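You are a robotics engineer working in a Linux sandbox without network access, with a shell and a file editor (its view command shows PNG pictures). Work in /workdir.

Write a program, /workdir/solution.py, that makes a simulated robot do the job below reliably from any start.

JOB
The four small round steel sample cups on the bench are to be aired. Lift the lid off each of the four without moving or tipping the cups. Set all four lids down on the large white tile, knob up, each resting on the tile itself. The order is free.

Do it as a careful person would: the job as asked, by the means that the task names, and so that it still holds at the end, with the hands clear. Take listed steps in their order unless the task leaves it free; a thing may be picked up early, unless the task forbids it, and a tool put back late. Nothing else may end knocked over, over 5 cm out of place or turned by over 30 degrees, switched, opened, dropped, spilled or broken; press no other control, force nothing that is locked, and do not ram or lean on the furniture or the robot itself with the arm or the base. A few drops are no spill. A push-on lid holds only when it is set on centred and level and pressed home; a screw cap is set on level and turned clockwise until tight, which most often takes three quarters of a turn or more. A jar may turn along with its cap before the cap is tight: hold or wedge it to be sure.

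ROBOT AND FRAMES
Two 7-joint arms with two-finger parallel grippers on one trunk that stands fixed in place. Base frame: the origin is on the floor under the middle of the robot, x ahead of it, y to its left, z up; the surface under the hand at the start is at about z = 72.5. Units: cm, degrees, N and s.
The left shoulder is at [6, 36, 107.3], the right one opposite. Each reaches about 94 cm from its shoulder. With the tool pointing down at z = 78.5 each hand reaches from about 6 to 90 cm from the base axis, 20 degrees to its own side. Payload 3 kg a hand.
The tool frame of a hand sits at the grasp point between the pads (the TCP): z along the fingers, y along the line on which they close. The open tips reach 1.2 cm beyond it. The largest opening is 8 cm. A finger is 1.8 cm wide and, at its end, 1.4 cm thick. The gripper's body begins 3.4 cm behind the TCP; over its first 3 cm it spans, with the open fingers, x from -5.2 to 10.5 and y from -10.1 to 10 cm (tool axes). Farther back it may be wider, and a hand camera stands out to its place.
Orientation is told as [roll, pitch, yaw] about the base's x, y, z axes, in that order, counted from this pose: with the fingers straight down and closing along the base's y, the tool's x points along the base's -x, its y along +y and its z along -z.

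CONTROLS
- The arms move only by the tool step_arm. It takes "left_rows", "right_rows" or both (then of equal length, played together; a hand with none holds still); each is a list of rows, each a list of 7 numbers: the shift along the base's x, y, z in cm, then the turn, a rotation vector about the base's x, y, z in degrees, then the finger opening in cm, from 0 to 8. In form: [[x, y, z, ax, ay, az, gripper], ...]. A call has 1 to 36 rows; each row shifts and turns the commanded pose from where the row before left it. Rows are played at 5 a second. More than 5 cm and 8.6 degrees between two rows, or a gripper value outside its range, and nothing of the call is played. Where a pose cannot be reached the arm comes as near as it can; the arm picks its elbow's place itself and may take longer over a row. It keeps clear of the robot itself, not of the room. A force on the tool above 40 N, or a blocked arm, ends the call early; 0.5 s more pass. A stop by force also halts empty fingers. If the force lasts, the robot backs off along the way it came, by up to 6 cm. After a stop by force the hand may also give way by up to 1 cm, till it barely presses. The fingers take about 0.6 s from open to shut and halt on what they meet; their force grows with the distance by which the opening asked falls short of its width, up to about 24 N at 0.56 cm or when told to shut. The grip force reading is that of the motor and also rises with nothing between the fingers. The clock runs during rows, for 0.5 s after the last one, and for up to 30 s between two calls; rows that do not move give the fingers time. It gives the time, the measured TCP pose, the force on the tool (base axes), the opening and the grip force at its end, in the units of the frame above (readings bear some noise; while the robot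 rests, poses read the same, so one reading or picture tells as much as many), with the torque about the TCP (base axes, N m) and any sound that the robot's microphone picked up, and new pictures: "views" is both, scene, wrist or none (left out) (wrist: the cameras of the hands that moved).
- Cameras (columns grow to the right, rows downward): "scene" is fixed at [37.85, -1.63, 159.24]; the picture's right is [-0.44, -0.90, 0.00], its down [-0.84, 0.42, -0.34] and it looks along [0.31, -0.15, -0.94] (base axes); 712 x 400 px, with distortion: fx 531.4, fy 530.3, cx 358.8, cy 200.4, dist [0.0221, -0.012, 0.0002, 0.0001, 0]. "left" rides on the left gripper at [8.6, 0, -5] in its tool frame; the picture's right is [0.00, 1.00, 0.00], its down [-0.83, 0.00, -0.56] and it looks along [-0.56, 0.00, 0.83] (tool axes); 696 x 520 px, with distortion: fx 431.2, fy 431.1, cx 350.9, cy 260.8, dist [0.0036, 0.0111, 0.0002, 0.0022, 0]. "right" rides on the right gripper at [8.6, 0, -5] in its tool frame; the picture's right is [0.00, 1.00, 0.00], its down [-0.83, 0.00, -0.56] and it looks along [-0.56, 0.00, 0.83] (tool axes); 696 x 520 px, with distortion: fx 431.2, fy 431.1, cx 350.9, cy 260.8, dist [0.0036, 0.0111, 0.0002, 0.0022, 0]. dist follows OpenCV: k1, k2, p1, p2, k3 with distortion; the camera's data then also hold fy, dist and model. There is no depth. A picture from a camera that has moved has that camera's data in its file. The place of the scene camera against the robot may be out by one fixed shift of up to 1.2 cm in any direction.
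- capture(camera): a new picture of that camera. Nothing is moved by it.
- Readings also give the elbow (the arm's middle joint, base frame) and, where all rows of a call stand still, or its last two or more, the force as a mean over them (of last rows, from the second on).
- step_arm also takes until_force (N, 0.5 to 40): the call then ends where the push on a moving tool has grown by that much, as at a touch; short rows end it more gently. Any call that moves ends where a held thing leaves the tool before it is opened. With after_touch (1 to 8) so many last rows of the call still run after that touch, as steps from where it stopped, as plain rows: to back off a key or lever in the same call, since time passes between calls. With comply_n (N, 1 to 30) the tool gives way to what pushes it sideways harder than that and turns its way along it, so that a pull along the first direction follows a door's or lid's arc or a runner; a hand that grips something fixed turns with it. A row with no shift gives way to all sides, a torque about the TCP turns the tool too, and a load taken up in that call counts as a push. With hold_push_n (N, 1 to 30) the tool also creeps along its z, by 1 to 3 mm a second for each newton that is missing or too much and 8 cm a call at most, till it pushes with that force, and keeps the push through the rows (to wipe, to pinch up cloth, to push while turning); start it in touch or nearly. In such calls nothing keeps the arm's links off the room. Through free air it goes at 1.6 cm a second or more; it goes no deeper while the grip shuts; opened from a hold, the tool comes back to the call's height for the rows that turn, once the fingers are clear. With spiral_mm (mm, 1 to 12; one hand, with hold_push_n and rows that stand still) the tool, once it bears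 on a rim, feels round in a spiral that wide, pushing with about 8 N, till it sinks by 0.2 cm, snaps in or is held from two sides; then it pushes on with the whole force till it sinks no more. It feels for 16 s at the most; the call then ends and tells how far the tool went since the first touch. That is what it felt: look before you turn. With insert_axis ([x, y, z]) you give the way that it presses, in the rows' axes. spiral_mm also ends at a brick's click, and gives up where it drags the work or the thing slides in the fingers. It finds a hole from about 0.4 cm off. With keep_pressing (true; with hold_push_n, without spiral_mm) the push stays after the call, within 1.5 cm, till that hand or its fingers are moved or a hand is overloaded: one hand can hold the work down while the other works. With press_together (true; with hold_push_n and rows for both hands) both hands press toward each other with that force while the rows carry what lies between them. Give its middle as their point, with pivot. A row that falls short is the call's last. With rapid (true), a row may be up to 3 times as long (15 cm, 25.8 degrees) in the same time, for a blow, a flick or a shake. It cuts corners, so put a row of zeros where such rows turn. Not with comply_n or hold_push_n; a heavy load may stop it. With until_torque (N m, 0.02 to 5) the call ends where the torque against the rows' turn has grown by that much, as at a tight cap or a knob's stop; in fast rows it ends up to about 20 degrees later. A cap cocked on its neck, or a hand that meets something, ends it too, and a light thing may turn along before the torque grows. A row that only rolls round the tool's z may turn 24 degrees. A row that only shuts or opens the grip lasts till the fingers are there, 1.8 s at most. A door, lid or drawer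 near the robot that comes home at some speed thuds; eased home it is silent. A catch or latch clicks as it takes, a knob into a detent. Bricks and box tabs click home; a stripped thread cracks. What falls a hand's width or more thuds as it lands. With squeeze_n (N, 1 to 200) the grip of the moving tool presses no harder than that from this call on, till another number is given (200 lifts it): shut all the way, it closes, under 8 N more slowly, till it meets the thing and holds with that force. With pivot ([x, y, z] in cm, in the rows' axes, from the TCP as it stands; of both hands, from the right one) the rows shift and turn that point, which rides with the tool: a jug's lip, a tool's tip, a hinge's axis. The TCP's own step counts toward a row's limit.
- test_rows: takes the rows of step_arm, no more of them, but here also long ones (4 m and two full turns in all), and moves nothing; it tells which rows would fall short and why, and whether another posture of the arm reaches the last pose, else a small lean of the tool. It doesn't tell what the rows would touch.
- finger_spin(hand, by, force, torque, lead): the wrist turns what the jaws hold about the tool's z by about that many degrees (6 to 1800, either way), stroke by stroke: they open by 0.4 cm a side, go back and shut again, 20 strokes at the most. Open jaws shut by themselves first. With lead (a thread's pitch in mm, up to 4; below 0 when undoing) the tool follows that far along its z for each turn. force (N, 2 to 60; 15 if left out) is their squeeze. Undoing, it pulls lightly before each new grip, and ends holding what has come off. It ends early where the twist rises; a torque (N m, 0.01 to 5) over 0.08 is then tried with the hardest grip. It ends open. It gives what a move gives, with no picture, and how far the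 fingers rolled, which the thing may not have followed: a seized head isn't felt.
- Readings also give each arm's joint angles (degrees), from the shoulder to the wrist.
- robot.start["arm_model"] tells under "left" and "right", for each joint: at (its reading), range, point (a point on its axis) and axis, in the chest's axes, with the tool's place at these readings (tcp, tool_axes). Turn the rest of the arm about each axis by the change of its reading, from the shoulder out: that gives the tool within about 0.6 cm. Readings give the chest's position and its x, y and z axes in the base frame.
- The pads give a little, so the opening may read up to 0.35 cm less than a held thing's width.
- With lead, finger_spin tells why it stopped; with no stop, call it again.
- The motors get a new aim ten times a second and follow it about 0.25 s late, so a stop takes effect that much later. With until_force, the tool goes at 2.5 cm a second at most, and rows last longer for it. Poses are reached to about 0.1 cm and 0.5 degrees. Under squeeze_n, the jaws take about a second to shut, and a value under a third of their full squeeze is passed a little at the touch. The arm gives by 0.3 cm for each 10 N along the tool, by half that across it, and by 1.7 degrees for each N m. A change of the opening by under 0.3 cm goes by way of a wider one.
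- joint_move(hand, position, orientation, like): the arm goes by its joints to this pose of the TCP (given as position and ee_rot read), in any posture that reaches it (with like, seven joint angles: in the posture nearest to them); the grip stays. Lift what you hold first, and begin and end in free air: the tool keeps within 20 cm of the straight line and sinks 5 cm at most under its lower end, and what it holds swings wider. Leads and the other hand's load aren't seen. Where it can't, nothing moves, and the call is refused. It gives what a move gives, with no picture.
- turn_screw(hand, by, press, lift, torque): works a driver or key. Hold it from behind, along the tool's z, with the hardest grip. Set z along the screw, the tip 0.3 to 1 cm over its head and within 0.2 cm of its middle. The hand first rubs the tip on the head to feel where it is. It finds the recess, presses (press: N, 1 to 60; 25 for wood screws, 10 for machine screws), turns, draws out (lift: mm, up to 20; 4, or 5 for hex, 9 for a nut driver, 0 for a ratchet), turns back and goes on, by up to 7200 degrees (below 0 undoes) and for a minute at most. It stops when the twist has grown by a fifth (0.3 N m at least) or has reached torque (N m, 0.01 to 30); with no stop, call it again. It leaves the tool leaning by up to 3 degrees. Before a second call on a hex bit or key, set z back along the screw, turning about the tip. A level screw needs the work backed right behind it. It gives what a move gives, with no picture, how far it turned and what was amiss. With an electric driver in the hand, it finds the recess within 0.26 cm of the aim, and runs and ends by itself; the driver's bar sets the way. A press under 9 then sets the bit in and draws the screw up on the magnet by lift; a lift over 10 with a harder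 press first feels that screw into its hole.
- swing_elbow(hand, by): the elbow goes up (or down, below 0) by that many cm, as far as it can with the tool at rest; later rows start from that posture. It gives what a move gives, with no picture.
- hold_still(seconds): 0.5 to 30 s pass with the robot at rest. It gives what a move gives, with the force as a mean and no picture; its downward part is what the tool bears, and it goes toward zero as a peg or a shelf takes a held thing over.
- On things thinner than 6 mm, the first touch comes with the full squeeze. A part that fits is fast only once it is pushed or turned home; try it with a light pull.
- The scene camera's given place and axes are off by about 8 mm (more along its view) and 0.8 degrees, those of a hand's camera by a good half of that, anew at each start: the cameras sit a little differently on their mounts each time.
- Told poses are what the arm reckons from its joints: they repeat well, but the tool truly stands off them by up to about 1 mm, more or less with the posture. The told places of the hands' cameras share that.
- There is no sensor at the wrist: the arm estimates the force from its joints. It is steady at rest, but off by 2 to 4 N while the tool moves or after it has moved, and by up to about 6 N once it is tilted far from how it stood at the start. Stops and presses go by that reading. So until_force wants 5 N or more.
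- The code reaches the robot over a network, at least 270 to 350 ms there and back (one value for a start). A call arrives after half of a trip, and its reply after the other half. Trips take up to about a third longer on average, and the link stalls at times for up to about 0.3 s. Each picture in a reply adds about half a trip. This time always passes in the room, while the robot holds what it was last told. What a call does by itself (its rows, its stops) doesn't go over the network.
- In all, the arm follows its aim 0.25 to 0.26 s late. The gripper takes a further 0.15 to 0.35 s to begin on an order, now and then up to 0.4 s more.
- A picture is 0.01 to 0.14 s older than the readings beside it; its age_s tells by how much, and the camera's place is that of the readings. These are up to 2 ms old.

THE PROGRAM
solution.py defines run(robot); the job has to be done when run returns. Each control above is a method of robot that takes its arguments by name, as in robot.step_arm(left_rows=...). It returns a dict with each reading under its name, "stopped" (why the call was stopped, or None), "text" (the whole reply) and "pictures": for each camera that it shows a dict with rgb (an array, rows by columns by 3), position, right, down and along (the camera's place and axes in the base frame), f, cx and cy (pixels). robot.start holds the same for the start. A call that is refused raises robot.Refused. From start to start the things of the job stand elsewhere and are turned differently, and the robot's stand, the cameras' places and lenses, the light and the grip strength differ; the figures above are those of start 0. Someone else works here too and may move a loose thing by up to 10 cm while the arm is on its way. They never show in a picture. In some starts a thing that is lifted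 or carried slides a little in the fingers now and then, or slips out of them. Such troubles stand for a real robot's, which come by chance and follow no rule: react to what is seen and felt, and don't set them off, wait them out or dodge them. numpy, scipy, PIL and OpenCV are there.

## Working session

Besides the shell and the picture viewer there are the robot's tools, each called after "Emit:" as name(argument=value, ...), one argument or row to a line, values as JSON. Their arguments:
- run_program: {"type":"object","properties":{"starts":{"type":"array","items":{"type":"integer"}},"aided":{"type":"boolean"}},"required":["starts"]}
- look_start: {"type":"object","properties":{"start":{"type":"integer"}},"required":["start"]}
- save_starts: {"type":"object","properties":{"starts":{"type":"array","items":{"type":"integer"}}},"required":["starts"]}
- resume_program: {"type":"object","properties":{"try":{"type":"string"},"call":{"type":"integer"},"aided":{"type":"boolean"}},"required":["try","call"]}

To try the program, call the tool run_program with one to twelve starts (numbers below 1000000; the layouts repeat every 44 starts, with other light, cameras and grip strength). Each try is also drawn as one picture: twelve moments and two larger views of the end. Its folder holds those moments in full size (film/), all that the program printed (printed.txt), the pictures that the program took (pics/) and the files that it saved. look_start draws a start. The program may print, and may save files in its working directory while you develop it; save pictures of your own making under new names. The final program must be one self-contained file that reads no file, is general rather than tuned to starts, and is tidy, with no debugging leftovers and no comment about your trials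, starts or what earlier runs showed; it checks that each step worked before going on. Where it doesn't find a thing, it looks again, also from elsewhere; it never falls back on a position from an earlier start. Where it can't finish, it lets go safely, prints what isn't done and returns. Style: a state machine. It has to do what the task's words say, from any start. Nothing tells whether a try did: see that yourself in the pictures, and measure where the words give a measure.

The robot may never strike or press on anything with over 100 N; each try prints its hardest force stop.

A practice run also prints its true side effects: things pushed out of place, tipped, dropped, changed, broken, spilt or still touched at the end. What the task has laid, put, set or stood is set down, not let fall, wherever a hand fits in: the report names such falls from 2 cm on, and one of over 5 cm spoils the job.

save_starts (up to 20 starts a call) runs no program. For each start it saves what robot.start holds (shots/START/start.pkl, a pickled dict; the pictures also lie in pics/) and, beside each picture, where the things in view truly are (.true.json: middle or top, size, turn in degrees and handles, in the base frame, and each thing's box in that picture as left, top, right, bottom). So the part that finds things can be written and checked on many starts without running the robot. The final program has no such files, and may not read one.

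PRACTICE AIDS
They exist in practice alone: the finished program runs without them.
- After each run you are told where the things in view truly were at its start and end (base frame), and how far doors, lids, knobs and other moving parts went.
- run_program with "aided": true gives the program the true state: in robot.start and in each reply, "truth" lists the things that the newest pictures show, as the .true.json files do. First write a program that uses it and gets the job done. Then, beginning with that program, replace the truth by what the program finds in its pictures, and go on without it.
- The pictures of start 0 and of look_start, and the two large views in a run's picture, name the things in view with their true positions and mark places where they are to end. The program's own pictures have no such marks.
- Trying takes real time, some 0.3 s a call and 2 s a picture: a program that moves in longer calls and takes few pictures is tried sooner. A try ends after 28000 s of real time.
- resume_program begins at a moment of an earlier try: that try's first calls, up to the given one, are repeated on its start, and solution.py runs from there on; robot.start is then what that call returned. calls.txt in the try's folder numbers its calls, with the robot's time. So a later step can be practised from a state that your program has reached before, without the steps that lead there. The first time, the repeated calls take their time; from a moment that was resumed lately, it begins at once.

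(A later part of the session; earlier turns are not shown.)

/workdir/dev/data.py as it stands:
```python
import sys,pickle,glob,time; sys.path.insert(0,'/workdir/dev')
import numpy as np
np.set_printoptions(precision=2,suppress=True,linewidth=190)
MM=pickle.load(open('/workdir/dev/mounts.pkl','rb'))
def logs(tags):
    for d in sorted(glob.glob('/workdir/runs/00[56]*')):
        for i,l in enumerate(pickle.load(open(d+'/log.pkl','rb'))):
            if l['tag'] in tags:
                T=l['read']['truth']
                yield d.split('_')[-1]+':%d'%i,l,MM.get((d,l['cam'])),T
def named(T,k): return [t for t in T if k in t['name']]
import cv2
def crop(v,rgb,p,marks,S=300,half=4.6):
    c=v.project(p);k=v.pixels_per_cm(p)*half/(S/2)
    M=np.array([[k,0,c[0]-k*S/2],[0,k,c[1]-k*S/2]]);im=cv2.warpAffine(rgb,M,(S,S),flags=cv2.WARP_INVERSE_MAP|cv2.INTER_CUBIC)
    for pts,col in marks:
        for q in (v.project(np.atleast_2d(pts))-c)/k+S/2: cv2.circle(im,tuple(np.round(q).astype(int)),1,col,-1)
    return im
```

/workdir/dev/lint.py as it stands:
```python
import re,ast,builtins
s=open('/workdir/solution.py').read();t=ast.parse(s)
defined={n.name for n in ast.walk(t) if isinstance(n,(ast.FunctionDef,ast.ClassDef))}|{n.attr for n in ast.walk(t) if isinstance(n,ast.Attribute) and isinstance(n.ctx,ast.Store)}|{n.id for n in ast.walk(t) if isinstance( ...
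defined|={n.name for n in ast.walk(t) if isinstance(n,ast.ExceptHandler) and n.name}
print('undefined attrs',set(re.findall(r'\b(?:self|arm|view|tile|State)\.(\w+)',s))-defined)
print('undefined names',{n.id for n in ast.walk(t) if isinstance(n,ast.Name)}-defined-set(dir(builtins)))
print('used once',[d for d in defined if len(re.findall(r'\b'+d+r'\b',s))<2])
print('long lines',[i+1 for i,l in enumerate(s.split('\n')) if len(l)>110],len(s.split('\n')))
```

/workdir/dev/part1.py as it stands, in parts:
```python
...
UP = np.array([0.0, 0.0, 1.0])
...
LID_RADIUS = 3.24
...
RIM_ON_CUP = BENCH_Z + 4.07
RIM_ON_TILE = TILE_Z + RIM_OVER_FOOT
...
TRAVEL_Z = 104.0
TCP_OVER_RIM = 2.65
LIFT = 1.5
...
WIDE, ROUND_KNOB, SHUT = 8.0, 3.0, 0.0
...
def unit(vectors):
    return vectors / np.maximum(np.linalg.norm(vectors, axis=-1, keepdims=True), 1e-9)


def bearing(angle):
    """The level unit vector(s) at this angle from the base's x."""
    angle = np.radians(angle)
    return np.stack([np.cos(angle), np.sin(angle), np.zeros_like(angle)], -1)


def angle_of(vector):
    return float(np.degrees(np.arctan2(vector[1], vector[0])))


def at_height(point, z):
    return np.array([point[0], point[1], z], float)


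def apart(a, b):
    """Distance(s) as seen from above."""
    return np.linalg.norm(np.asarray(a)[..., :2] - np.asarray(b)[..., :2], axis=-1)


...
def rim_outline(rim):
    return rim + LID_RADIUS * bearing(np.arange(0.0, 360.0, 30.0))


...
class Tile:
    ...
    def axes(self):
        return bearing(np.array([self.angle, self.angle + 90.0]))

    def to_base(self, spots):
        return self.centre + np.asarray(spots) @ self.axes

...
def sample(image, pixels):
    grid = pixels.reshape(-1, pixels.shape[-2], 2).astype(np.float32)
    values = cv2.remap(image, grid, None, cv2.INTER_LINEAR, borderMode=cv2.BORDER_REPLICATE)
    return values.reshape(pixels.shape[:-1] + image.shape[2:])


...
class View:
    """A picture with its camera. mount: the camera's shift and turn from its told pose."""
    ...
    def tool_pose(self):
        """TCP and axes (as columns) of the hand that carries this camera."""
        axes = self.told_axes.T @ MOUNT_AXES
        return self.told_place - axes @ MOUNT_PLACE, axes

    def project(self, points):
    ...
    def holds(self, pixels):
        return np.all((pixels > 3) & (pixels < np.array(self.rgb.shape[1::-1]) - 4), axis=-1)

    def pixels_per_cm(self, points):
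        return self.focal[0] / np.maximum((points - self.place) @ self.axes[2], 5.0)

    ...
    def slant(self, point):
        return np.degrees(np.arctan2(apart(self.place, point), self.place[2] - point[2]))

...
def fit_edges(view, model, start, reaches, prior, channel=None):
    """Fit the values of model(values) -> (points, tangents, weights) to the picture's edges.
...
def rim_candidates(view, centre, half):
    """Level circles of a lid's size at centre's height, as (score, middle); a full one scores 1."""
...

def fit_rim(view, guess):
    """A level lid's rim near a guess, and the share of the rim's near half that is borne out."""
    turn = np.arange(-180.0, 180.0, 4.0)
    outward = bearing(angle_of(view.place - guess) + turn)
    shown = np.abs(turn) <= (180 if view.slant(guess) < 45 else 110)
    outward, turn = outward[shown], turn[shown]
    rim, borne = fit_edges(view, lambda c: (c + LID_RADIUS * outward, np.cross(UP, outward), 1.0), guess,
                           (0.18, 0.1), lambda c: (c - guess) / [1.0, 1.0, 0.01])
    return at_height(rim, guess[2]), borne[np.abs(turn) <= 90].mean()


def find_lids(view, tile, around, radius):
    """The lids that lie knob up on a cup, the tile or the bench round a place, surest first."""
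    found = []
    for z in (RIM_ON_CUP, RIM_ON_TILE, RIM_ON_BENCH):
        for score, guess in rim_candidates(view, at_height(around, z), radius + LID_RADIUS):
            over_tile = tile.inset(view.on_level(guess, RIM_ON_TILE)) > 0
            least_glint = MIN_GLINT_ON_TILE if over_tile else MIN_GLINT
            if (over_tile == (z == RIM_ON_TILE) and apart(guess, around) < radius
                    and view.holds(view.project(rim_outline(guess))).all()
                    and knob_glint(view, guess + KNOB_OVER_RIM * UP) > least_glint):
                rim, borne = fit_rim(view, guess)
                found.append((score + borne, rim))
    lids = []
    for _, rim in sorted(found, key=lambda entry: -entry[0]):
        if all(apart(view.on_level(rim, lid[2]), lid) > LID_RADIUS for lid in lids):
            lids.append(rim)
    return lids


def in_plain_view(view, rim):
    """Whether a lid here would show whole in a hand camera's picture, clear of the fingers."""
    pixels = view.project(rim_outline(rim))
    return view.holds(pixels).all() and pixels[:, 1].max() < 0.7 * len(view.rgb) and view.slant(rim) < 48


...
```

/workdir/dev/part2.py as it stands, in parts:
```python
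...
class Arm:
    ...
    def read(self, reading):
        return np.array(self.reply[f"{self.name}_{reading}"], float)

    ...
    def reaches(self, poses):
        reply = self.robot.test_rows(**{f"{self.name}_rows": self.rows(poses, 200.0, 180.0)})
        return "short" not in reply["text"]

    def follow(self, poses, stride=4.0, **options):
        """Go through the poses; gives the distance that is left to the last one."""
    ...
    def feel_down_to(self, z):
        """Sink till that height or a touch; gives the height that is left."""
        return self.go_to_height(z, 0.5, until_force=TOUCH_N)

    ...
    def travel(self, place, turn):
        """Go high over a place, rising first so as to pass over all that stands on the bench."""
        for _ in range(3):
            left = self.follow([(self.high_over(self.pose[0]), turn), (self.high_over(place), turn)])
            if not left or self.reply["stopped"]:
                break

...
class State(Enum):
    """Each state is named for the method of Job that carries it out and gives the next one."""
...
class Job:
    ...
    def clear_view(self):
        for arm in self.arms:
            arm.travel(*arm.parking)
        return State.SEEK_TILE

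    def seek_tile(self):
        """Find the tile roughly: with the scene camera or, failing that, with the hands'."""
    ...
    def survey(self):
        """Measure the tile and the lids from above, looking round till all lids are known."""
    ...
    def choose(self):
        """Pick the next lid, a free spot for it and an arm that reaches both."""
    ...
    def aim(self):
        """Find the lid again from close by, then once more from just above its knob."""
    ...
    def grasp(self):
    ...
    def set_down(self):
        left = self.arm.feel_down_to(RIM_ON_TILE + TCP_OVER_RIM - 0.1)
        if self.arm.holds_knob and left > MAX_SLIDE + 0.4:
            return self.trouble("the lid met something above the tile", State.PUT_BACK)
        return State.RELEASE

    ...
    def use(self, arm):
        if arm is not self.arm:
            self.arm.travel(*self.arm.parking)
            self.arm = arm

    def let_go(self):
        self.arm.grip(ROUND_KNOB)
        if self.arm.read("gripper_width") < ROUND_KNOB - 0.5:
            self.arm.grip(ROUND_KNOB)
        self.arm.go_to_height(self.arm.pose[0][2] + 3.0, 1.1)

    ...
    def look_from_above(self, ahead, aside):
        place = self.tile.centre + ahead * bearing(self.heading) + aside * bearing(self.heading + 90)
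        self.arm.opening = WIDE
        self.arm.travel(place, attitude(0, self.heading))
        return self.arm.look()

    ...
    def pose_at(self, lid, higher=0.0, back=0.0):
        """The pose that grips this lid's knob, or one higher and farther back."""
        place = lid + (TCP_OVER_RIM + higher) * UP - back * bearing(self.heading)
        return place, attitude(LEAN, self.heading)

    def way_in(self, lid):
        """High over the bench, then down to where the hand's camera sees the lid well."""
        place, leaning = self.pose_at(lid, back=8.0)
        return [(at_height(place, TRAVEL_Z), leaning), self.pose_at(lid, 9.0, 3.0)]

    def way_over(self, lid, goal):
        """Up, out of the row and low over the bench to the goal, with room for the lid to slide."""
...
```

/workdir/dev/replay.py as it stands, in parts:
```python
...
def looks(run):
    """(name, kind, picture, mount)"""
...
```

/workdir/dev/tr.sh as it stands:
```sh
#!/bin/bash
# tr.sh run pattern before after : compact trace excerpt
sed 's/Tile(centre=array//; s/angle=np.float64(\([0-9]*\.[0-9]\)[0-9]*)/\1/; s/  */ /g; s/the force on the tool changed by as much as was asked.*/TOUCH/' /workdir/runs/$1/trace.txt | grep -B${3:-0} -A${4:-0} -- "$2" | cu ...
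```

```bash
cd /workdir/dev && cat > cases.py <<'EOF'
from replay import *
from data import logs,named
from collections import defaultdict
END={'77':((60.6,-15.5,75),[(60.4,-6.6),(63.7,-13.3),(57.1,-17.5),(60.6,-24.1)]),
'110':((37.2,-14.6,105),[(32.6,-7.1),(35.6,-18.0),(41.9,-22.0),(38.6,-11.4)]),
'61':((58.8,-6.8,87),[(57.0,1.5),(61.5,-4.3),(56.0,-9.6),(60.8,-15.4)]),
'72':((35.4,4.7,79),[(38.2,7.2),(32.2,2.6),(36.3,-3.9),(34.3,13.6)]),
'55':((59.6,-24.4,63),[(61.1,-15.8),(63.2,-23.1),(56.1,-25.8),(58.1,-33.1)]),
'84':((60.6,-26.4,92),[(57.5,-18.3),(63.1,-23.7),(58.1,-29.3),(62.9,-34.8)]),
'51':((35.6,-2,90),[(33.1,6.4),(38.1,.9),(33.1,-4.8),(38.2,-10.3)]),
'83':((36.7,-4,86),[(39.8,-1.4),(35.4,4.6),(34.5,-6.6),(39,-12.7)]),
'50':((38.5,2.7,93),[(40.9,5.4),(36.3,-.3),(41.4,-5.6),(35.7,10.9)]),
'59':((68.5,-6.3,92),[(65.6,2.1),(70.7,-3.2),(65.9,-9),(71.2,-14.7)]),
'122':((58.7,23.2,133),[(51,27.4),(58.3,26.9),(58.7,19.3),(66.2,18.6)])}
def cases():
    for n,l,m,T in logs(('placed','over','look','near')):
        v=View(l['pic'],m); tcp,ax=v.tool_pose(); f=unit(at_height(-ax[:,0],0)); B=np.array([f,np.cross(UP,f),UP])
        lids=named(T,'cup lid')
        if l['tag']!='over': lids=[min(lids,key=lambda t:apart(t['centre'],tcp+3*f))]
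        for t in lids:
            c=at_height(t['centre'],RIM_ON_TILE if t['centre'][2]<76 else RIM_ON_CUP)
            if v.holds(v.project(rim_outline(c))).all() and (l['tag']!='over' or in_plain_view(v,c)):
                yield (l['tag'],'tile' if c[2]<75 else 'cup',t['name'][:4]),v,c,B,l['pic']
    for r,(t,L) in END.items():
        n,k,p,m=looks('014_start'+r)[-1];v=View(p,m);tcp,ax=v.tool_pose(); f=unit(at_height(-ax[:,0],0)); B=np.array([f,np.cross(UP,f),UP])
        for i,q in enumerate(L): yield ('over','tile','flat' if i==3 else 'dome'),v,at_height(q,RIM_ON_TILE),B,p
def evaluate(fns):
    E=defaultdict(list)
    for key,v,c,B,p in cases():
        cand=[e for e in rim_candidates(v,c,6) if apart(e[1],c)<1.5]
        g=c+[.12,-.1,0] if key[0]=='near' or not cand else max(cand,key=lambda e:e[0])[1]
        for name,fn in fns.items():
            r,x=fn(v,g);E[key,name].append(np.r_[(B@(r-c))[:2],x])
    for k in sorted(E): A=np.array(E[k]);print(*k[0],'%-5s'%k[1],len(A),'mean',A.mean(0),'sd',A.std(0),'min',A.min(0),'max',A.max(0))
EOF
cat > t13.py <<'EOF'
from cases import *
def outer(view,guess,w=1.0,gap=0.3,soft=1.0,pw=None,refine=True):
    turn=np.arange(-180.0,180.0,5.0)
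    outward=bearing(angle_of(view.place-guess)+turn)[np.abs(turn)<=(180 if view.slant(guess)<45 else 110)]
    steps=np.arange(-.7,.71,.05)
    centres=guess+np.dstack(np.meshgrid(steps,steps)).reshape(-1,2)@np.eye(2,3)
    def step(r):
        a,b=(sample(view.tone,view.project(centres[:,None]+(r+d)*outward)) for d in(-.1,.1))
        return np.tanh(np.linalg.norm(a-b,axis=2)/soft).mean(1)
    s=step(LID_RADIUS)-w*step(LID_RADIUS+gap)
    g=centres[s.argmax()]
    return fit_rim(view,g) if refine else (g,s.max())
evaluate(dict(now=fit_rim,a=lambda v,g:outer(v,g,1,.3,3),b=lambda v,g:outer(v,g,1,.3,3,refine=False),c=lambda v,g:outer(v,g,0,.3,3),d=lambda v,g:outer(v,g,1,.3,8,refine=False)))
EOF
time python t13.py
```

```text
look cup dome a     39 mean [ 0.03 -0.01  0.95] sd [0.11 0.1  0.08] min [-0.16 -0.3   0.76] max [0.23 0.14 1.  ]
look cup dome b     39 mean [ 0.03 -0.01  0.82] sd [0.11 0.12 0.05] min [-0.2  -0.35  0.73] max [0.25 0.15 0.87]
look cup dome c     39 mean [ 0.03 -0.01  0.96] sd [0.11 0.1  0.08] min [-0.16 -0.3   0.76] max [0.23 0.14 1.  ]
look cup dome d     39 mean [ 0.04 -0.01  0.53] sd [0.11 0.11 0.05] min [-0.2  -0.35  0.46] max [0.25 0.15 0.62]
look cup dome now   39 mean [ 0.03 -0.01  0.95] sd [0.11 0.1  0.08] min [-0.16 -0.3   0.73] max [0.23 0.14 1.  ]
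look cup flat a     13 mean [0.02 0.   0.88] sd [0.09 0.11 0.03] min [-0.12 -0.22  0.82] max [0.19 0.13 0.93]
look cup flat b     13 mean [0.03 0.01 0.67] sd [0.1  0.11 0.02] min [-0.1  -0.2   0.63] max [0.2  0.15 0.71]
look cup flat c     13 mean [0.02 0.   0.88] sd [0.09 0.11 0.03] min [-0.12 -0.22  0.82] max [0.19 0.13 0.93]
look cup flat d     13 mean [0.02 0.01 0.46] sd [0.09 0.11 0.03] min [-0.1  -0.2   0.42] max [0.2  0.15 0.51]
look cup flat now   13 mean [0.02 0.01 0.89] sd [0.09 0.11 0.03] min [-0.12 -0.22  0.84] max [0.19 0.13 0.93]
near cup dome a     39 mean [0.03 0.01 0.92] sd [0.1  0.09 0.07] min [-0.09 -0.25  0.73] max [0.24 0.15 1.  ]
near cup dome b     39 mean [ 0.04 -0.01  0.78] sd [0.11 0.11 0.03] min [-0.13 -0.3   0.72] max [0.27 0.15 0.84]
near cup dome c     39 mean [0.03 0.01 0.92] sd [0.1  0.09 0.07] min [-0.09 -0.25  0.73] max [0.24 0.15 1.  ]
near cup dome d     39 mean [ 0.04 -0.02  0.51] sd [0.11 0.1  0.04] min [-0.08 -0.3   0.42] max [0.27 0.15 0.61]
near cup dome now   39 mean [0.03 0.01 0.93] sd [0.1  0.09 0.07] min [-0.09 -0.25  0.76] max [0.24 0.15 1.  ]
near cup flat a     13 mean [0.02 0.02 0.83] sd [0.08 0.1  0.05] min [-0.12 -0.2   0.78] max [0.17 0.14 0.98]
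near cup flat b     13 mean [0.03 0.04 0.55] sd [0.09 0.14 0.03] min [-0.13 -0.25  0.49] max [0.17 0.2  0.65]
near cup flat c     13 mean [0.02 0.02 0.82] sd [0.08 0.1  0.05] min [-0.12 -0.2   0.78] max [0.17 0.14 0.98]
near cup flat d     13 mean [0.   0.02 0.36] sd [0.09 0.11 0.03] min [-0.13 -0.2   0.32] max [0.17 0.15 0.41]
near cup flat now   13 mean [0.02 0.02 0.83] sd [0.08 0.1  0.04] min [-0.12 -0.2   0.78] max [0.17 0.14 0.96]
over cup dome a     46 mean [ 0.05 -0.06  0.95] sd [0.18 0.22 0.06] min [-0.29 -0.52  0.8 ] max [0.48 0.27 1.  ]
over cup dome b     46 mean [ 0.01 -0.07  0.58] sd [0.17 0.21 0.08] min [-0.35 -0.5   0.42] max [0.4  0.26 0.7 ]
over cup dome c     46 mean [ 0.05 -0.06  0.96] sd [0.18 0.22 0.05] min [-0.29 -0.52  0.82] max [0.48 0.27 1.  ]
over cup dome d     46 mean [ 0.02 -0.07  0.32] sd [0.16 0.22 0.05] min [-0.35 -0.5   0.22] max [0.4  0.26 0.39]
over cup dome now   46 mean [ 0.04 -0.06  0.96] sd [0.17 0.22 0.05] min [-0.3  -0.52  0.82] max [0.48 0.27 1.  ]
over cup flat a     13 mean [ 0.   -0.06  1.  ] sd [0.18 0.17 0.  ] min [-0.33 -0.43  1.  ] max [0.3  0.16 1.  ]
over cup flat b     13 mean [-0.01 -0.05  0.56] sd [0.19 0.17 0.08] min [-0.35 -0.45  0.44] max [0.28 0.15 0.77]
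over cup flat c     13 mean [ 0.   -0.06  1.  ] sd [0.18 0.17 0.  ] min [-0.33 -0.43  1.  ] max [0.3  0.16 1.  ]
over cup flat d     13 mean [-0.01 -0.04  0.3 ] sd [0.18 0.16 0.06] min [-0.35 -0.4   0.21] max [0.28 0.15 0.45]
over cup flat now   13 mean [ 0.   -0.06  1.  ] sd [0.18 0.17 0.  ] min [-0.33 -0.43  1.  ] max [0.3  0.16 1.  ]
over tile dome a     69 mean [-0.02 -0.01  0.81] sd [0.22 0.13 0.12] min [-0.52 -0.34  0.51] max [0.47 0.27 0.98]
over tile dome b     69 mean [-0.02 -0.01  0.37] sd [0.23 0.14 0.06] min [-0.65 -0.35  0.25] max [0.5  0.25 0.51]
over tile dome c     69 mean [ 0.   -0.    0.81] sd [0.19 0.13 0.12] min [-0.48 -0.34  0.38] max [0.47 0.27 0.98]
over tile dome d     69 mean [ 0.   -0.    0.24] sd [0.21 0.14 0.05] min [-0.5  -0.35  0.15] max [0.45 0.25 0.33]
over tile dome now   69 mean [-0.14  0.05  0.82] sd [0.24 0.22 0.15] min [-0.56 -0.4   0.4 ] max [0.47 0.59 1.  ]
over tile flat a     30 mean [-0.01 -0.02  0.79] sd [0.2  0.15 0.13] min [-0.35 -0.37  0.42] max [0.4  0.23 0.98]
over tile flat b     30 mean [-0.   -0.06  0.27] sd [0.23 0.15 0.07] min [-0.45 -0.4   0.11] max [0.55 0.25 0.41]
over tile flat c     30 mean [-0.01 -0.02  0.79] sd [0.2  0.15 0.13] min [-0.35 -0.37  0.42] max [0.4  0.24 0.98]
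over tile flat d     30 mean [-0.   -0.04  0.16] sd [0.22 0.16 0.05] min [-0.45 -0.4   0.06] max [0.55 0.25 0.24]
over tile flat now   30 mean [-0.03 -0.02  0.81] sd [0.22 0.14 0.11] min [-0.43 -0.37  0.58] max [0.4  0.24 0.98]
placed tile dome a     39 mean [-0.32  0.01  0.7 ] sd [0.19 0.1  0.1 ] min [-0.55 -0.2   0.38] max [0.3  0.18 0.84]
placed tile dome b     39 mean [-0.47 -0.    0.55] sd [0.25 0.09 0.06] min [-0.75 -0.24  0.36] max [0.35 0.16 0.7 ]
placed tile dome c     39 mean [-0.28  0.01  0.7 ] sd [0.19 0.1  0.1 ] min [-0.52 -0.2   0.42] max [0.31 0.16 0.87]
placed tile dome d     39 mean [-0.05 -0.02  0.36] sd [0.44 0.1  0.03] min [-0.7  -0.25  0.28] max [0.5  0.16 0.44]
placed tile dome now   39 mean [-0.1   0.    0.78] sd [0.23 0.1  0.11] min [-0.54 -0.21  0.53] max [0.33 0.14 0.98]
placed tile flat a     13 mean [-0.38 -0.01  0.75] sd [0.1  0.09 0.07] min [-0.54 -0.18  0.62] max [-0.19  0.09  0.87]
placed tile flat b     13 mean [-0.56 -0.02  0.53] sd [0.11 0.08 0.05] min [-0.75 -0.19  0.46] max [-0.32  0.07  0.65]
placed tile flat c     13 mean [-0.25  0.01  0.81] sd [0.16 0.11 0.1 ] min [-0.52 -0.23  0.64] max [0.02 0.17 0.96]
placed tile flat d     13 mean [-0.47 -0.02  0.3 ] sd [0.11 0.09 0.03] min [-0.65 -0.19  0.25] max [-0.25  0.07  0.38]
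placed tile flat now   13 mean [-0.03  0.01  0.9 ] sd [0.1  0.11 0.04] min [-0.19 -0.23  0.84] max [0.15 0.14 0.96]
real	0m46.647s
user	0m45.110s
sys	0m1.199s
```

```bash
cd /workdir/dev && cat > t13.py <<'EOF'
from cases import *
def outer(view,guess,lim,soft,d=.1,rng=.6):
    turn=np.arange(-180.0,180.0,5.0)
    outward=bearing(angle_of(view.place-guess)+turn)[np.abs(turn)<=(180 if view.slant(guess)<45 else lim)]
    steps=np.arange(-rng,rng+.01,.05)
    centres=guess+np.dstack(np.meshgrid(steps,steps)).reshape(-1,2)@np.eye(2,3)
    if d is None: d=1.0/view.pixels_per_cm(guess)
    a,b=(sample(view.tone,view.project(centres[:,None]+(LID_RADIUS+e)*outward)) for e in(-d,d))
    s=np.tanh(np.linalg.norm(a-b,axis=2)/soft).mean(1)
    return fit_rim(view,centres[s.argmax()])
evaluate(dict(e=lambda v,g:outer(v,g,180,3),f=lambda v,g:outer(v,g,140,3),g=lambda v,g:outer(v,g,180,3,None),h=lambda v,g:outer(v,g,180,6,None)))
EOF
python t13.py | grep -v "cup flat\|over cup"
```

```text
look cup dome e     39 mean [ 0.03 -0.01  0.95] sd [0.11 0.1  0.08] min [-0.16 -0.3   0.76] max [0.24 0.14 1.  ]
look cup dome f     39 mean [ 0.03 -0.01  0.95] sd [0.11 0.1  0.08] min [-0.16 -0.3   0.76] max [0.24 0.14 1.  ]
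look cup dome g     39 mean [ 0.03 -0.01  0.95] sd [0.11 0.1  0.08] min [-0.16 -0.31  0.76] max [0.23 0.14 1.  ]
look cup dome h     39 mean [ 0.03 -0.01  0.95] sd [0.11 0.1  0.08] min [-0.16 -0.3   0.76] max [0.23 0.14 1.  ]
near cup dome e     39 mean [0.03 0.01 0.92] sd [0.1  0.09 0.07] min [-0.1  -0.25  0.76] max [0.24 0.15 1.  ]
near cup dome f     39 mean [0.03 0.01 0.92] sd [0.1  0.09 0.07] min [-0.09 -0.25  0.76] max [0.24 0.15 1.  ]
near cup dome g     39 mean [0.03 0.01 0.92] sd [0.1  0.09 0.07] min [-0.1  -0.25  0.76] max [0.25 0.15 1.  ]
near cup dome h     39 mean [0.03 0.01 0.92] sd [0.1  0.09 0.07] min [-0.1  -0.25  0.76] max [0.25 0.15 1.  ]
over tile dome e     69 mean [ 0.   -0.    0.81] sd [0.19 0.13 0.12] min [-0.48 -0.34  0.38] max [0.47 0.27 0.98]
over tile dome f     69 mean [ 0.   -0.    0.81] sd [0.19 0.13 0.12] min [-0.48 -0.34  0.38] max [0.47 0.27 0.98]
over tile dome g     69 mean [ 0.   -0.    0.81] sd [0.19 0.13 0.11] min [-0.48 -0.34  0.4 ] max [0.47 0.27 0.98]
over tile dome h     69 mean [ 0.   -0.    0.81] sd [0.19 0.13 0.11] min [-0.48 -0.34  0.42] max [0.47 0.27 0.98]
over tile flat e     30 mean [-0.01 -0.02  0.79] sd [0.2  0.15 0.13] min [-0.35 -0.37  0.42] max [0.4  0.24 0.98]
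over tile flat f     30 mean [-0.01 -0.02  0.79] sd [0.2  0.15 0.13] min [-0.35 -0.37  0.42] max [0.4  0.24 0.98]
over tile flat g     30 mean [-0.01 -0.02  0.79] sd [0.2  0.15 0.13] min [-0.35 -0.37  0.42] max [0.4  0.23 0.98]
over tile flat h     30 mean [-0.01 -0.02  0.79] sd [0.2  0.15 0.13] min [-0.35 -0.37  0.42] max [0.4  0.23 0.98]
placed tile dome e     39 mean [-0.01  0.    0.79] sd [0.2  0.1  0.15] min [-0.44 -0.22  0.49] max [0.36 0.19 0.98]
placed tile dome f     39 mean [-0.05  0.    0.71] sd [0.32 0.09 0.15] min [-0.54 -0.22  0.44] max [0.48 0.16 0.98]
placed tile dome g     39 mean [-0.02  0.01  0.84] sd [0.14 0.1  0.11] min [-0.43 -0.22  0.56] max [0.3  0.19 0.98]
placed tile dome h     39 mean [-0.02  0.01  0.84] sd [0.14 0.1  0.11] min [-0.44 -0.22  0.56] max [0.3  0.19 0.98]
placed tile flat e     13 mean [-0.02  0.01  0.91] sd [0.1  0.11 0.04] min [-0.2  -0.23  0.84] max [0.15 0.14 0.98]
placed tile flat f     13 mean [-0.02  0.01  0.91] sd [0.1  0.11 0.04] min [-0.2  -0.23  0.84] max [0.15 0.14 0.98]
placed tile flat g     13 mean [-0.02  0.01  0.91] sd [0.1  0.11 0.04] min [-0.2  -0.23  0.84] max [0.15 0.14 0.98]
placed tile flat h     13 mean [-0.02  0.01  0.91] sd [0.1  0.11 0.04] min [-0.2  -0.23  0.84] max [0.15 0.14 0.98]
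```

```bash
cd /workdir && dev/tr.sh 014_start83 "carry => RELEASE" 3 7 210 | grep -v unwind; echo; dev/tr.sh 014_start86 "carry => RELEASE" 2 0 210
```

```text
grasp => CARRY right ([37.09, -3.96, 73.1 ]), 85.4) [[56.59, 15.99, 76.57], [39.37, -12.69, 73.37], [56.46, 22.77, 76.57]] [56.38 2.19 76.57]
play right 60.6 [56.42 2.17 80.82] [ -0.1 -19.9 1.3] 1.04 [-0.8 -0.1 -0.4] [ 14.6 37.2 22. 113.7 -61.9 25.9 84.8] []
play right 64.3 [35.83 -5.71 80.07] [ 0.4 -19.5 1.3] 0.0 [0. 0.2 0.5] [ 65. 17.4 -25.3 148. -79.4 4.9 119.1] ['stopped in row 13 (right hand): the held thing left the tool; the commanded pose is now the measure
carry => RELEASE right ([37.09, -3.96, 73.1 ]), 85.4) [[56.59, 15.99, 76.57], [39.37, -12.69, 73.37], [56.46, 22.77, 76.57]] [56.38 2.19 76.57]
play right 65.7 [35.94 -5.81 80.03] [ 0.4 -19.5 1.2] 3.0 [0. 0.5 0.4] [ 64.7 17.4 -25.1 147.9 -79.4 5. 119. ] []
play right 67.1 [35.94 -5.84 83.02] [ 0.4 -19.5 1.2] 3.0 [ 0.2 0.7 -1.2] [ 62.3 10.3 -22.2 151.8 -68.6 8.7 106.9] []
release => SURVEY right ([37.09, -3.96, 73.1 ]), 85.4) [[56.59, 15.99, 76.57], [39.37, -12.69, 73.37], [56.46, 22.77, 76.57]] [56.38 2.19 76.57]
play right 69.5 [ 32.2 -4.21 103.94] [ 0.1 -0.2 0.8] 7.98 [1. 0.4 0.4] [ 65.7 -22.3 -14.7 146.2 -6.8 55.4 55.1] []
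survey => CHOOSE right ([37.11, -4. , 73.1 ]), 85.4) [[36.74, -5.19, 73.37], [56.6, 15.91, 76.57], [39.37, -12.74, 73.37], [56.46, 22.77, 76.57]] [56.38 2.19 76.57]
choose => AIM right ([37.11, -4. , 73.1 ]), 85.4) [[36.74, -5.19, 73.37], [56.6, 15.91, 76.57], [39.37, -12.74, 73.37], [56.46, 22.77, 76.57]] [56.6 15.91 76.57]

play left 158.4 [70.77 17.72 80.67] [ 0.1 -20.2 1.8] 1.05 [ 0.8 -0.1 -1.5] [ 15.5 38.9 -1.2 110.8 -24.5 12. 39.7] []
play left 161.6 [59.58 5.83 80.41] [ 0.1 -20.2 1.7] 0.0 [ 0.8 -0.1 0. ] [ 38.5 33.2 -10.8 121.9 -29.7 9.5 60.7] ['stopped in row 12 (left hand): the held thing left the tool; the commanded pose is now the measu
carry => RELEASE left ([ 52.75, -16.52, 73.1 ]), 117.9) [[59.17, -22.55, 73.37], [53.52, -12.41, 73.37], [45.99, -10.2, 73.37]] [70.9 17.59 76.57]
```

```bash
cd /workdir && sed -n 1,200p dev/aided.py | head -60
```

```text
def run(robot):
    b=B(robot)
    prev={}
    def things(k): return [t for t in b.last['truth'] if k in t['name']]
    def watch(tag):
        cur=sorted((t['name'][:12],tuple(t['centre']),t['yaw'],t['tilt']) for t in b.last['truth'] if 'cup' in t['name'] or 'tile' in t['name'])
        new=[c for c in cur if c not in prev]
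        for c in new: prev[c]=1
        if new: print('   TRUTH',tag,b.last['time_s'],new)
    def go(*a,**k):
        r=b.go(*a,**k); watch(''); 
        for key in r:
            if 'sound' in key or 'heard' in key: print('   SOUND',key,r[key])
        if r['stopped']: print(r['text'])
        return r
    def grip(h,g,**k):
        b.grip[h]=g; r=b.upd(robot.step_arm(**{h+'_rows':[[0]*6+[g]]},**k)); print('grip',r[h+'_position'],r[h+'_gripper_width'],r[h+'_gripper_force'],r[h+'_contact_force']); watch('grip')
    watch('start')
    park={'left':[30,52,104],'right':[30,-52,104]}
    for h in park:
        p,_=b.pose(h); go(h,[p[0],p[1],104]); go(h,park[h])
    b.snap('scene','scene0')
    L=np.array(sorted([t['centre'] for t in things('cup lid')],key=lambda c:c[1]))
    d=L[-1]-L[0]; head=np.degrees(np.arctan2(-d[0],d[1])); f=np.array([np.cos(np.radians(head)),np.sin(np.radians(head)),0]); up=np.array([0,0,1.])
    O=[0,-20,head]
    cur=None
    def dist(h,p): return np.hypot(p[0]-6,p[1]-(36 if h=='left' else -36))
    def slot(i):
        t=things('tile')[0]; a=np.radians(t['yaw']); u=np.array([np.cos(a),np.sin(a),0]); u*=np.sign(u@d); v=np.cross(u,up)
        return np.array(t['centre'])+u*(-8.4+5.6*i)+v*2.5*(-1)**i
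    def over(h):
        c=(L.mean(0)+np.array(things('tile')[0]['centre']))/2-f*8; c[2]=103
        go(h,c,[0,0,head],8); b.snap(h,'over')
    for i in range(4):
        h='right' if dist('right',L[i])<79 and dist('right',L[0])<79 else 'left'
        if h!=cur:
            if cur: p,_=b.pose(cur); go(cur,[p[0],p[1],104],[0,0,head]); go(cur,park[cur],[0,0,0])
            cur=h; over(h)
        def lid():
            c=np.array(min([t['centre'] for t in things('cup lid') if t['centre'][2]>76],key=lambda c:np.linalg.norm(c-L[i]))); c[2]=78.45; return c
        k=lid(); go(h,k-f*4+up*9,O,3); b.snap(h,'look')
        k=lid(); go(h,k-f*0.5+up*3.5,O,3,until_force=10); b.snap(h,'near')
        k=lid(); tz=f*np.sin(np.radians(20))-up*np.cos(np.radians(20))
        g=k-tz*0.8
        go(h,g+up*.8,O,until_force=6,step=1);go(h,g,O,until_force=6,step=1)
        grip(h,0); z0=b.pose(h)[0][2]
        go(h,g+up*1.3,O,step=.5)
        go(h,g+up*1.3-f*7.5,O,step=2)
        s=slot(i)-tz*0.8; s[2]=z0+1.3
        go(h,s,O,step=2); b.snap(h,'above')
        s=slot(i)-tz*0.8; s[2]=z0-2
        go(h,s,O,step=1); s[2]=z0-3.2
        go(h,s,O,step=.5,until_force=6)
        grip(h,3); go(h,s+up*3,O,step=1); go(h,s+up*9-f*4,O); b.snap(h,'placed')
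    over(cur); go(cur,park[cur],[0,0,0]); b.snap('scene','scene1'); watch('end')
    b.save()
```

```bash
cd /workdir && python - <<'EOF'
p='dev/part1.py'; s=open(p).read()
s=s.replace("TCP_OVER_RIM = 2.65","TCP_OVER_RIM = 2.8")
old=s[s.index("def fit_rim(view, guess):"):s.index("def find_lids(")]
new='''def sharpest_rim(view, guess):
    """The place near a guess where a rim would lie on sharp edges, rather than on a shadow's."""
    steps = np.arange(-0.6, 0.61, 0.05)
    middles = guess + np.dstack(np.meshgrid(steps, steps)).reshape(-1, 2) @ np.eye(2, 3)
    outward, pixel = bearing(np.arange(0.0, 360.0, 5.0)), 1.0 / view.pixels_per_cm(guess)
    inner, outer = (sample(view.tone, view.project(middles[:, None] + radius * outward))
                    for radius in (LID_RADIUS - pixel, LID_RADIUS + pixel))
    return middles[np.tanh(np.linalg.norm(inner - outer, axis=2) / 3.0).mean(1).argmax()]


def fit_rim(view, guess):
    """A level lid's rim near a guess, and the share of the rim's near half that is borne out."""
    start = sharpest_rim(view, guess)
    turn = np.arange(-180.0, 180.0, 4.0)
    turn = turn[np.abs(turn) <= (180 if view.slant(guess) < 45 else 110)]
    outward = bearing(angle_of(view.place - guess) + turn)
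    rim, borne = fit_edges(view, lambda c: (c + LID_RADIUS * outward, np.cross(UP, outward), 1.0), start,
                           (0.18, 0.1), lambda c: (c - start) / [1.0, 1.0, 0.01])
    return at_height(rim, guess[2]), borne[np.abs(turn) <= 90].mean()


'''
if 'def sharpest_rim' not in s: s=s.replace(old,new)
open(p,'w').write(s)
p='dev/part2.py'; s=open(p).read()
s=s.replace("RIM_ON_TILE + TCP_OVER_RIM - 0.1)","RIM_ON_TILE + TCP_OVER_RIM - 0.2)")
open(p,'w').write(s)
EOF
cat > dev/awkward.py <<'EOF'


# ---- development only: lay lids at awkward places and record views with the truth
import pickle
def run(robot):
    j=Job(robot); LOG=[]
    rng=np.random.default_rng(int(abs(robot.start["pictures"]["scene"]["rgb"].astype(int).sum())%2**31))
    j.clear_view(); j.seek_tile(); j.survey()
    def snap(tag,target=None):
        a=j.arm; r=robot.capture(camera=a.name); p=r["pictures"][a.name]
        T=[t for t in r["truth"] if "cup" in t["name"] or "tile" in t["name"]]
        LOG.append(dict(tag=tag,pic=p,mount=a.camera.mount.copy(),truth=T,tile=(j.tile.centre,j.tile.angle),target=target,heading=j.heading))
        return [t for t in T if "cup lid" in t["name"]]
    placed=[]
    for kind in ("good","onlid","edge",rng.choice(["edge","cup","cup"])):
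        j.lids=[l for l in j.lids if l[2]==RIM_ON_CUP]
        if j.choose() is not State.AIM or j.aim() is not State.GRASP or j.grasp() is not State.CARRY: print("skip",kind); continue
        a=j.arm; far=np.sign(j.tile.axes[1]@bearing(j.heading))
        if kind=="good": p=j.tile.to_base([rng.choice([-1,1])*3.5,-far*1.5]); first=p
        if kind=="onlid": p=first+rng.uniform(1.5,5.8)*bearing(angle_of(first-j.tile.centre)+rng.uniform(-60,60))
        if kind=="edge":
            for _ in range(200):
                p=j.tile.to_base([rng.uniform(-12,12),far*(6.5+rng.uniform(0.1,2.6))])
                if all(apart(p,q)>7 for q in placed+j.cups): break
        if kind=="cup": p=j.lid-rng.uniform(0.8,5.5)*bearing(j.heading)
        up=j.pose_at(j.lid,LIFT)
        if kind=="cup": a.follow([up,(at_height(p,up[0][2]),up[1])],1.0)
        else: a.follow(j.way_over(j.lid,(p,up[1])),2.0)
        if kind=="good": a.feel_down_to(RIM_ON_TILE+TCP_OVER_RIM-.2)
        j.let_go(); placed.append(p); print(kind,np.round(p,1))
        a.travel(*a.pose)
    j.look_from_above(-5,0); L=snap("survey")
    for ah,asd in ((0,14),(0,-14),(4,0)):
        j.look_from_above(ah,asd); L+=[t for t in snap("survey") if all(apart(t["centre"],u["centre"])>.5 for u in L)]
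    for t in L:
        print(t["name"],t["centre"],t["tilt"],t["foot_top_z"])
        if t["tilt"]<2: continue
        lid=np.array(t["centre"])-UP; j.arm.opening=ROUND_KNOB
        if not j.arm.reaches(j.way_in(lid)): j.use([a for a in j.arms if a is not j.arm][0]); j.arm.opening=ROUND_KNOB
        j.arm.follow(j.way_in(lid)); snap("aim",t)
        j.arm.follow([j.pose_at(lid,2.7,.5)],2.0); snap("near",t)
        j.arm.travel(*j.arm.pose)
    pickle.dump(LOG,open("log.pkl","wb"))
EOF
cat dev/part1.py dev/part2.py dev/awkward.py > solution.py; python dev/lint.py
```

```text
undefined attrs set()
undefined names set()
used once []
long lines [834, 839, 842, 856, 861] 866
```

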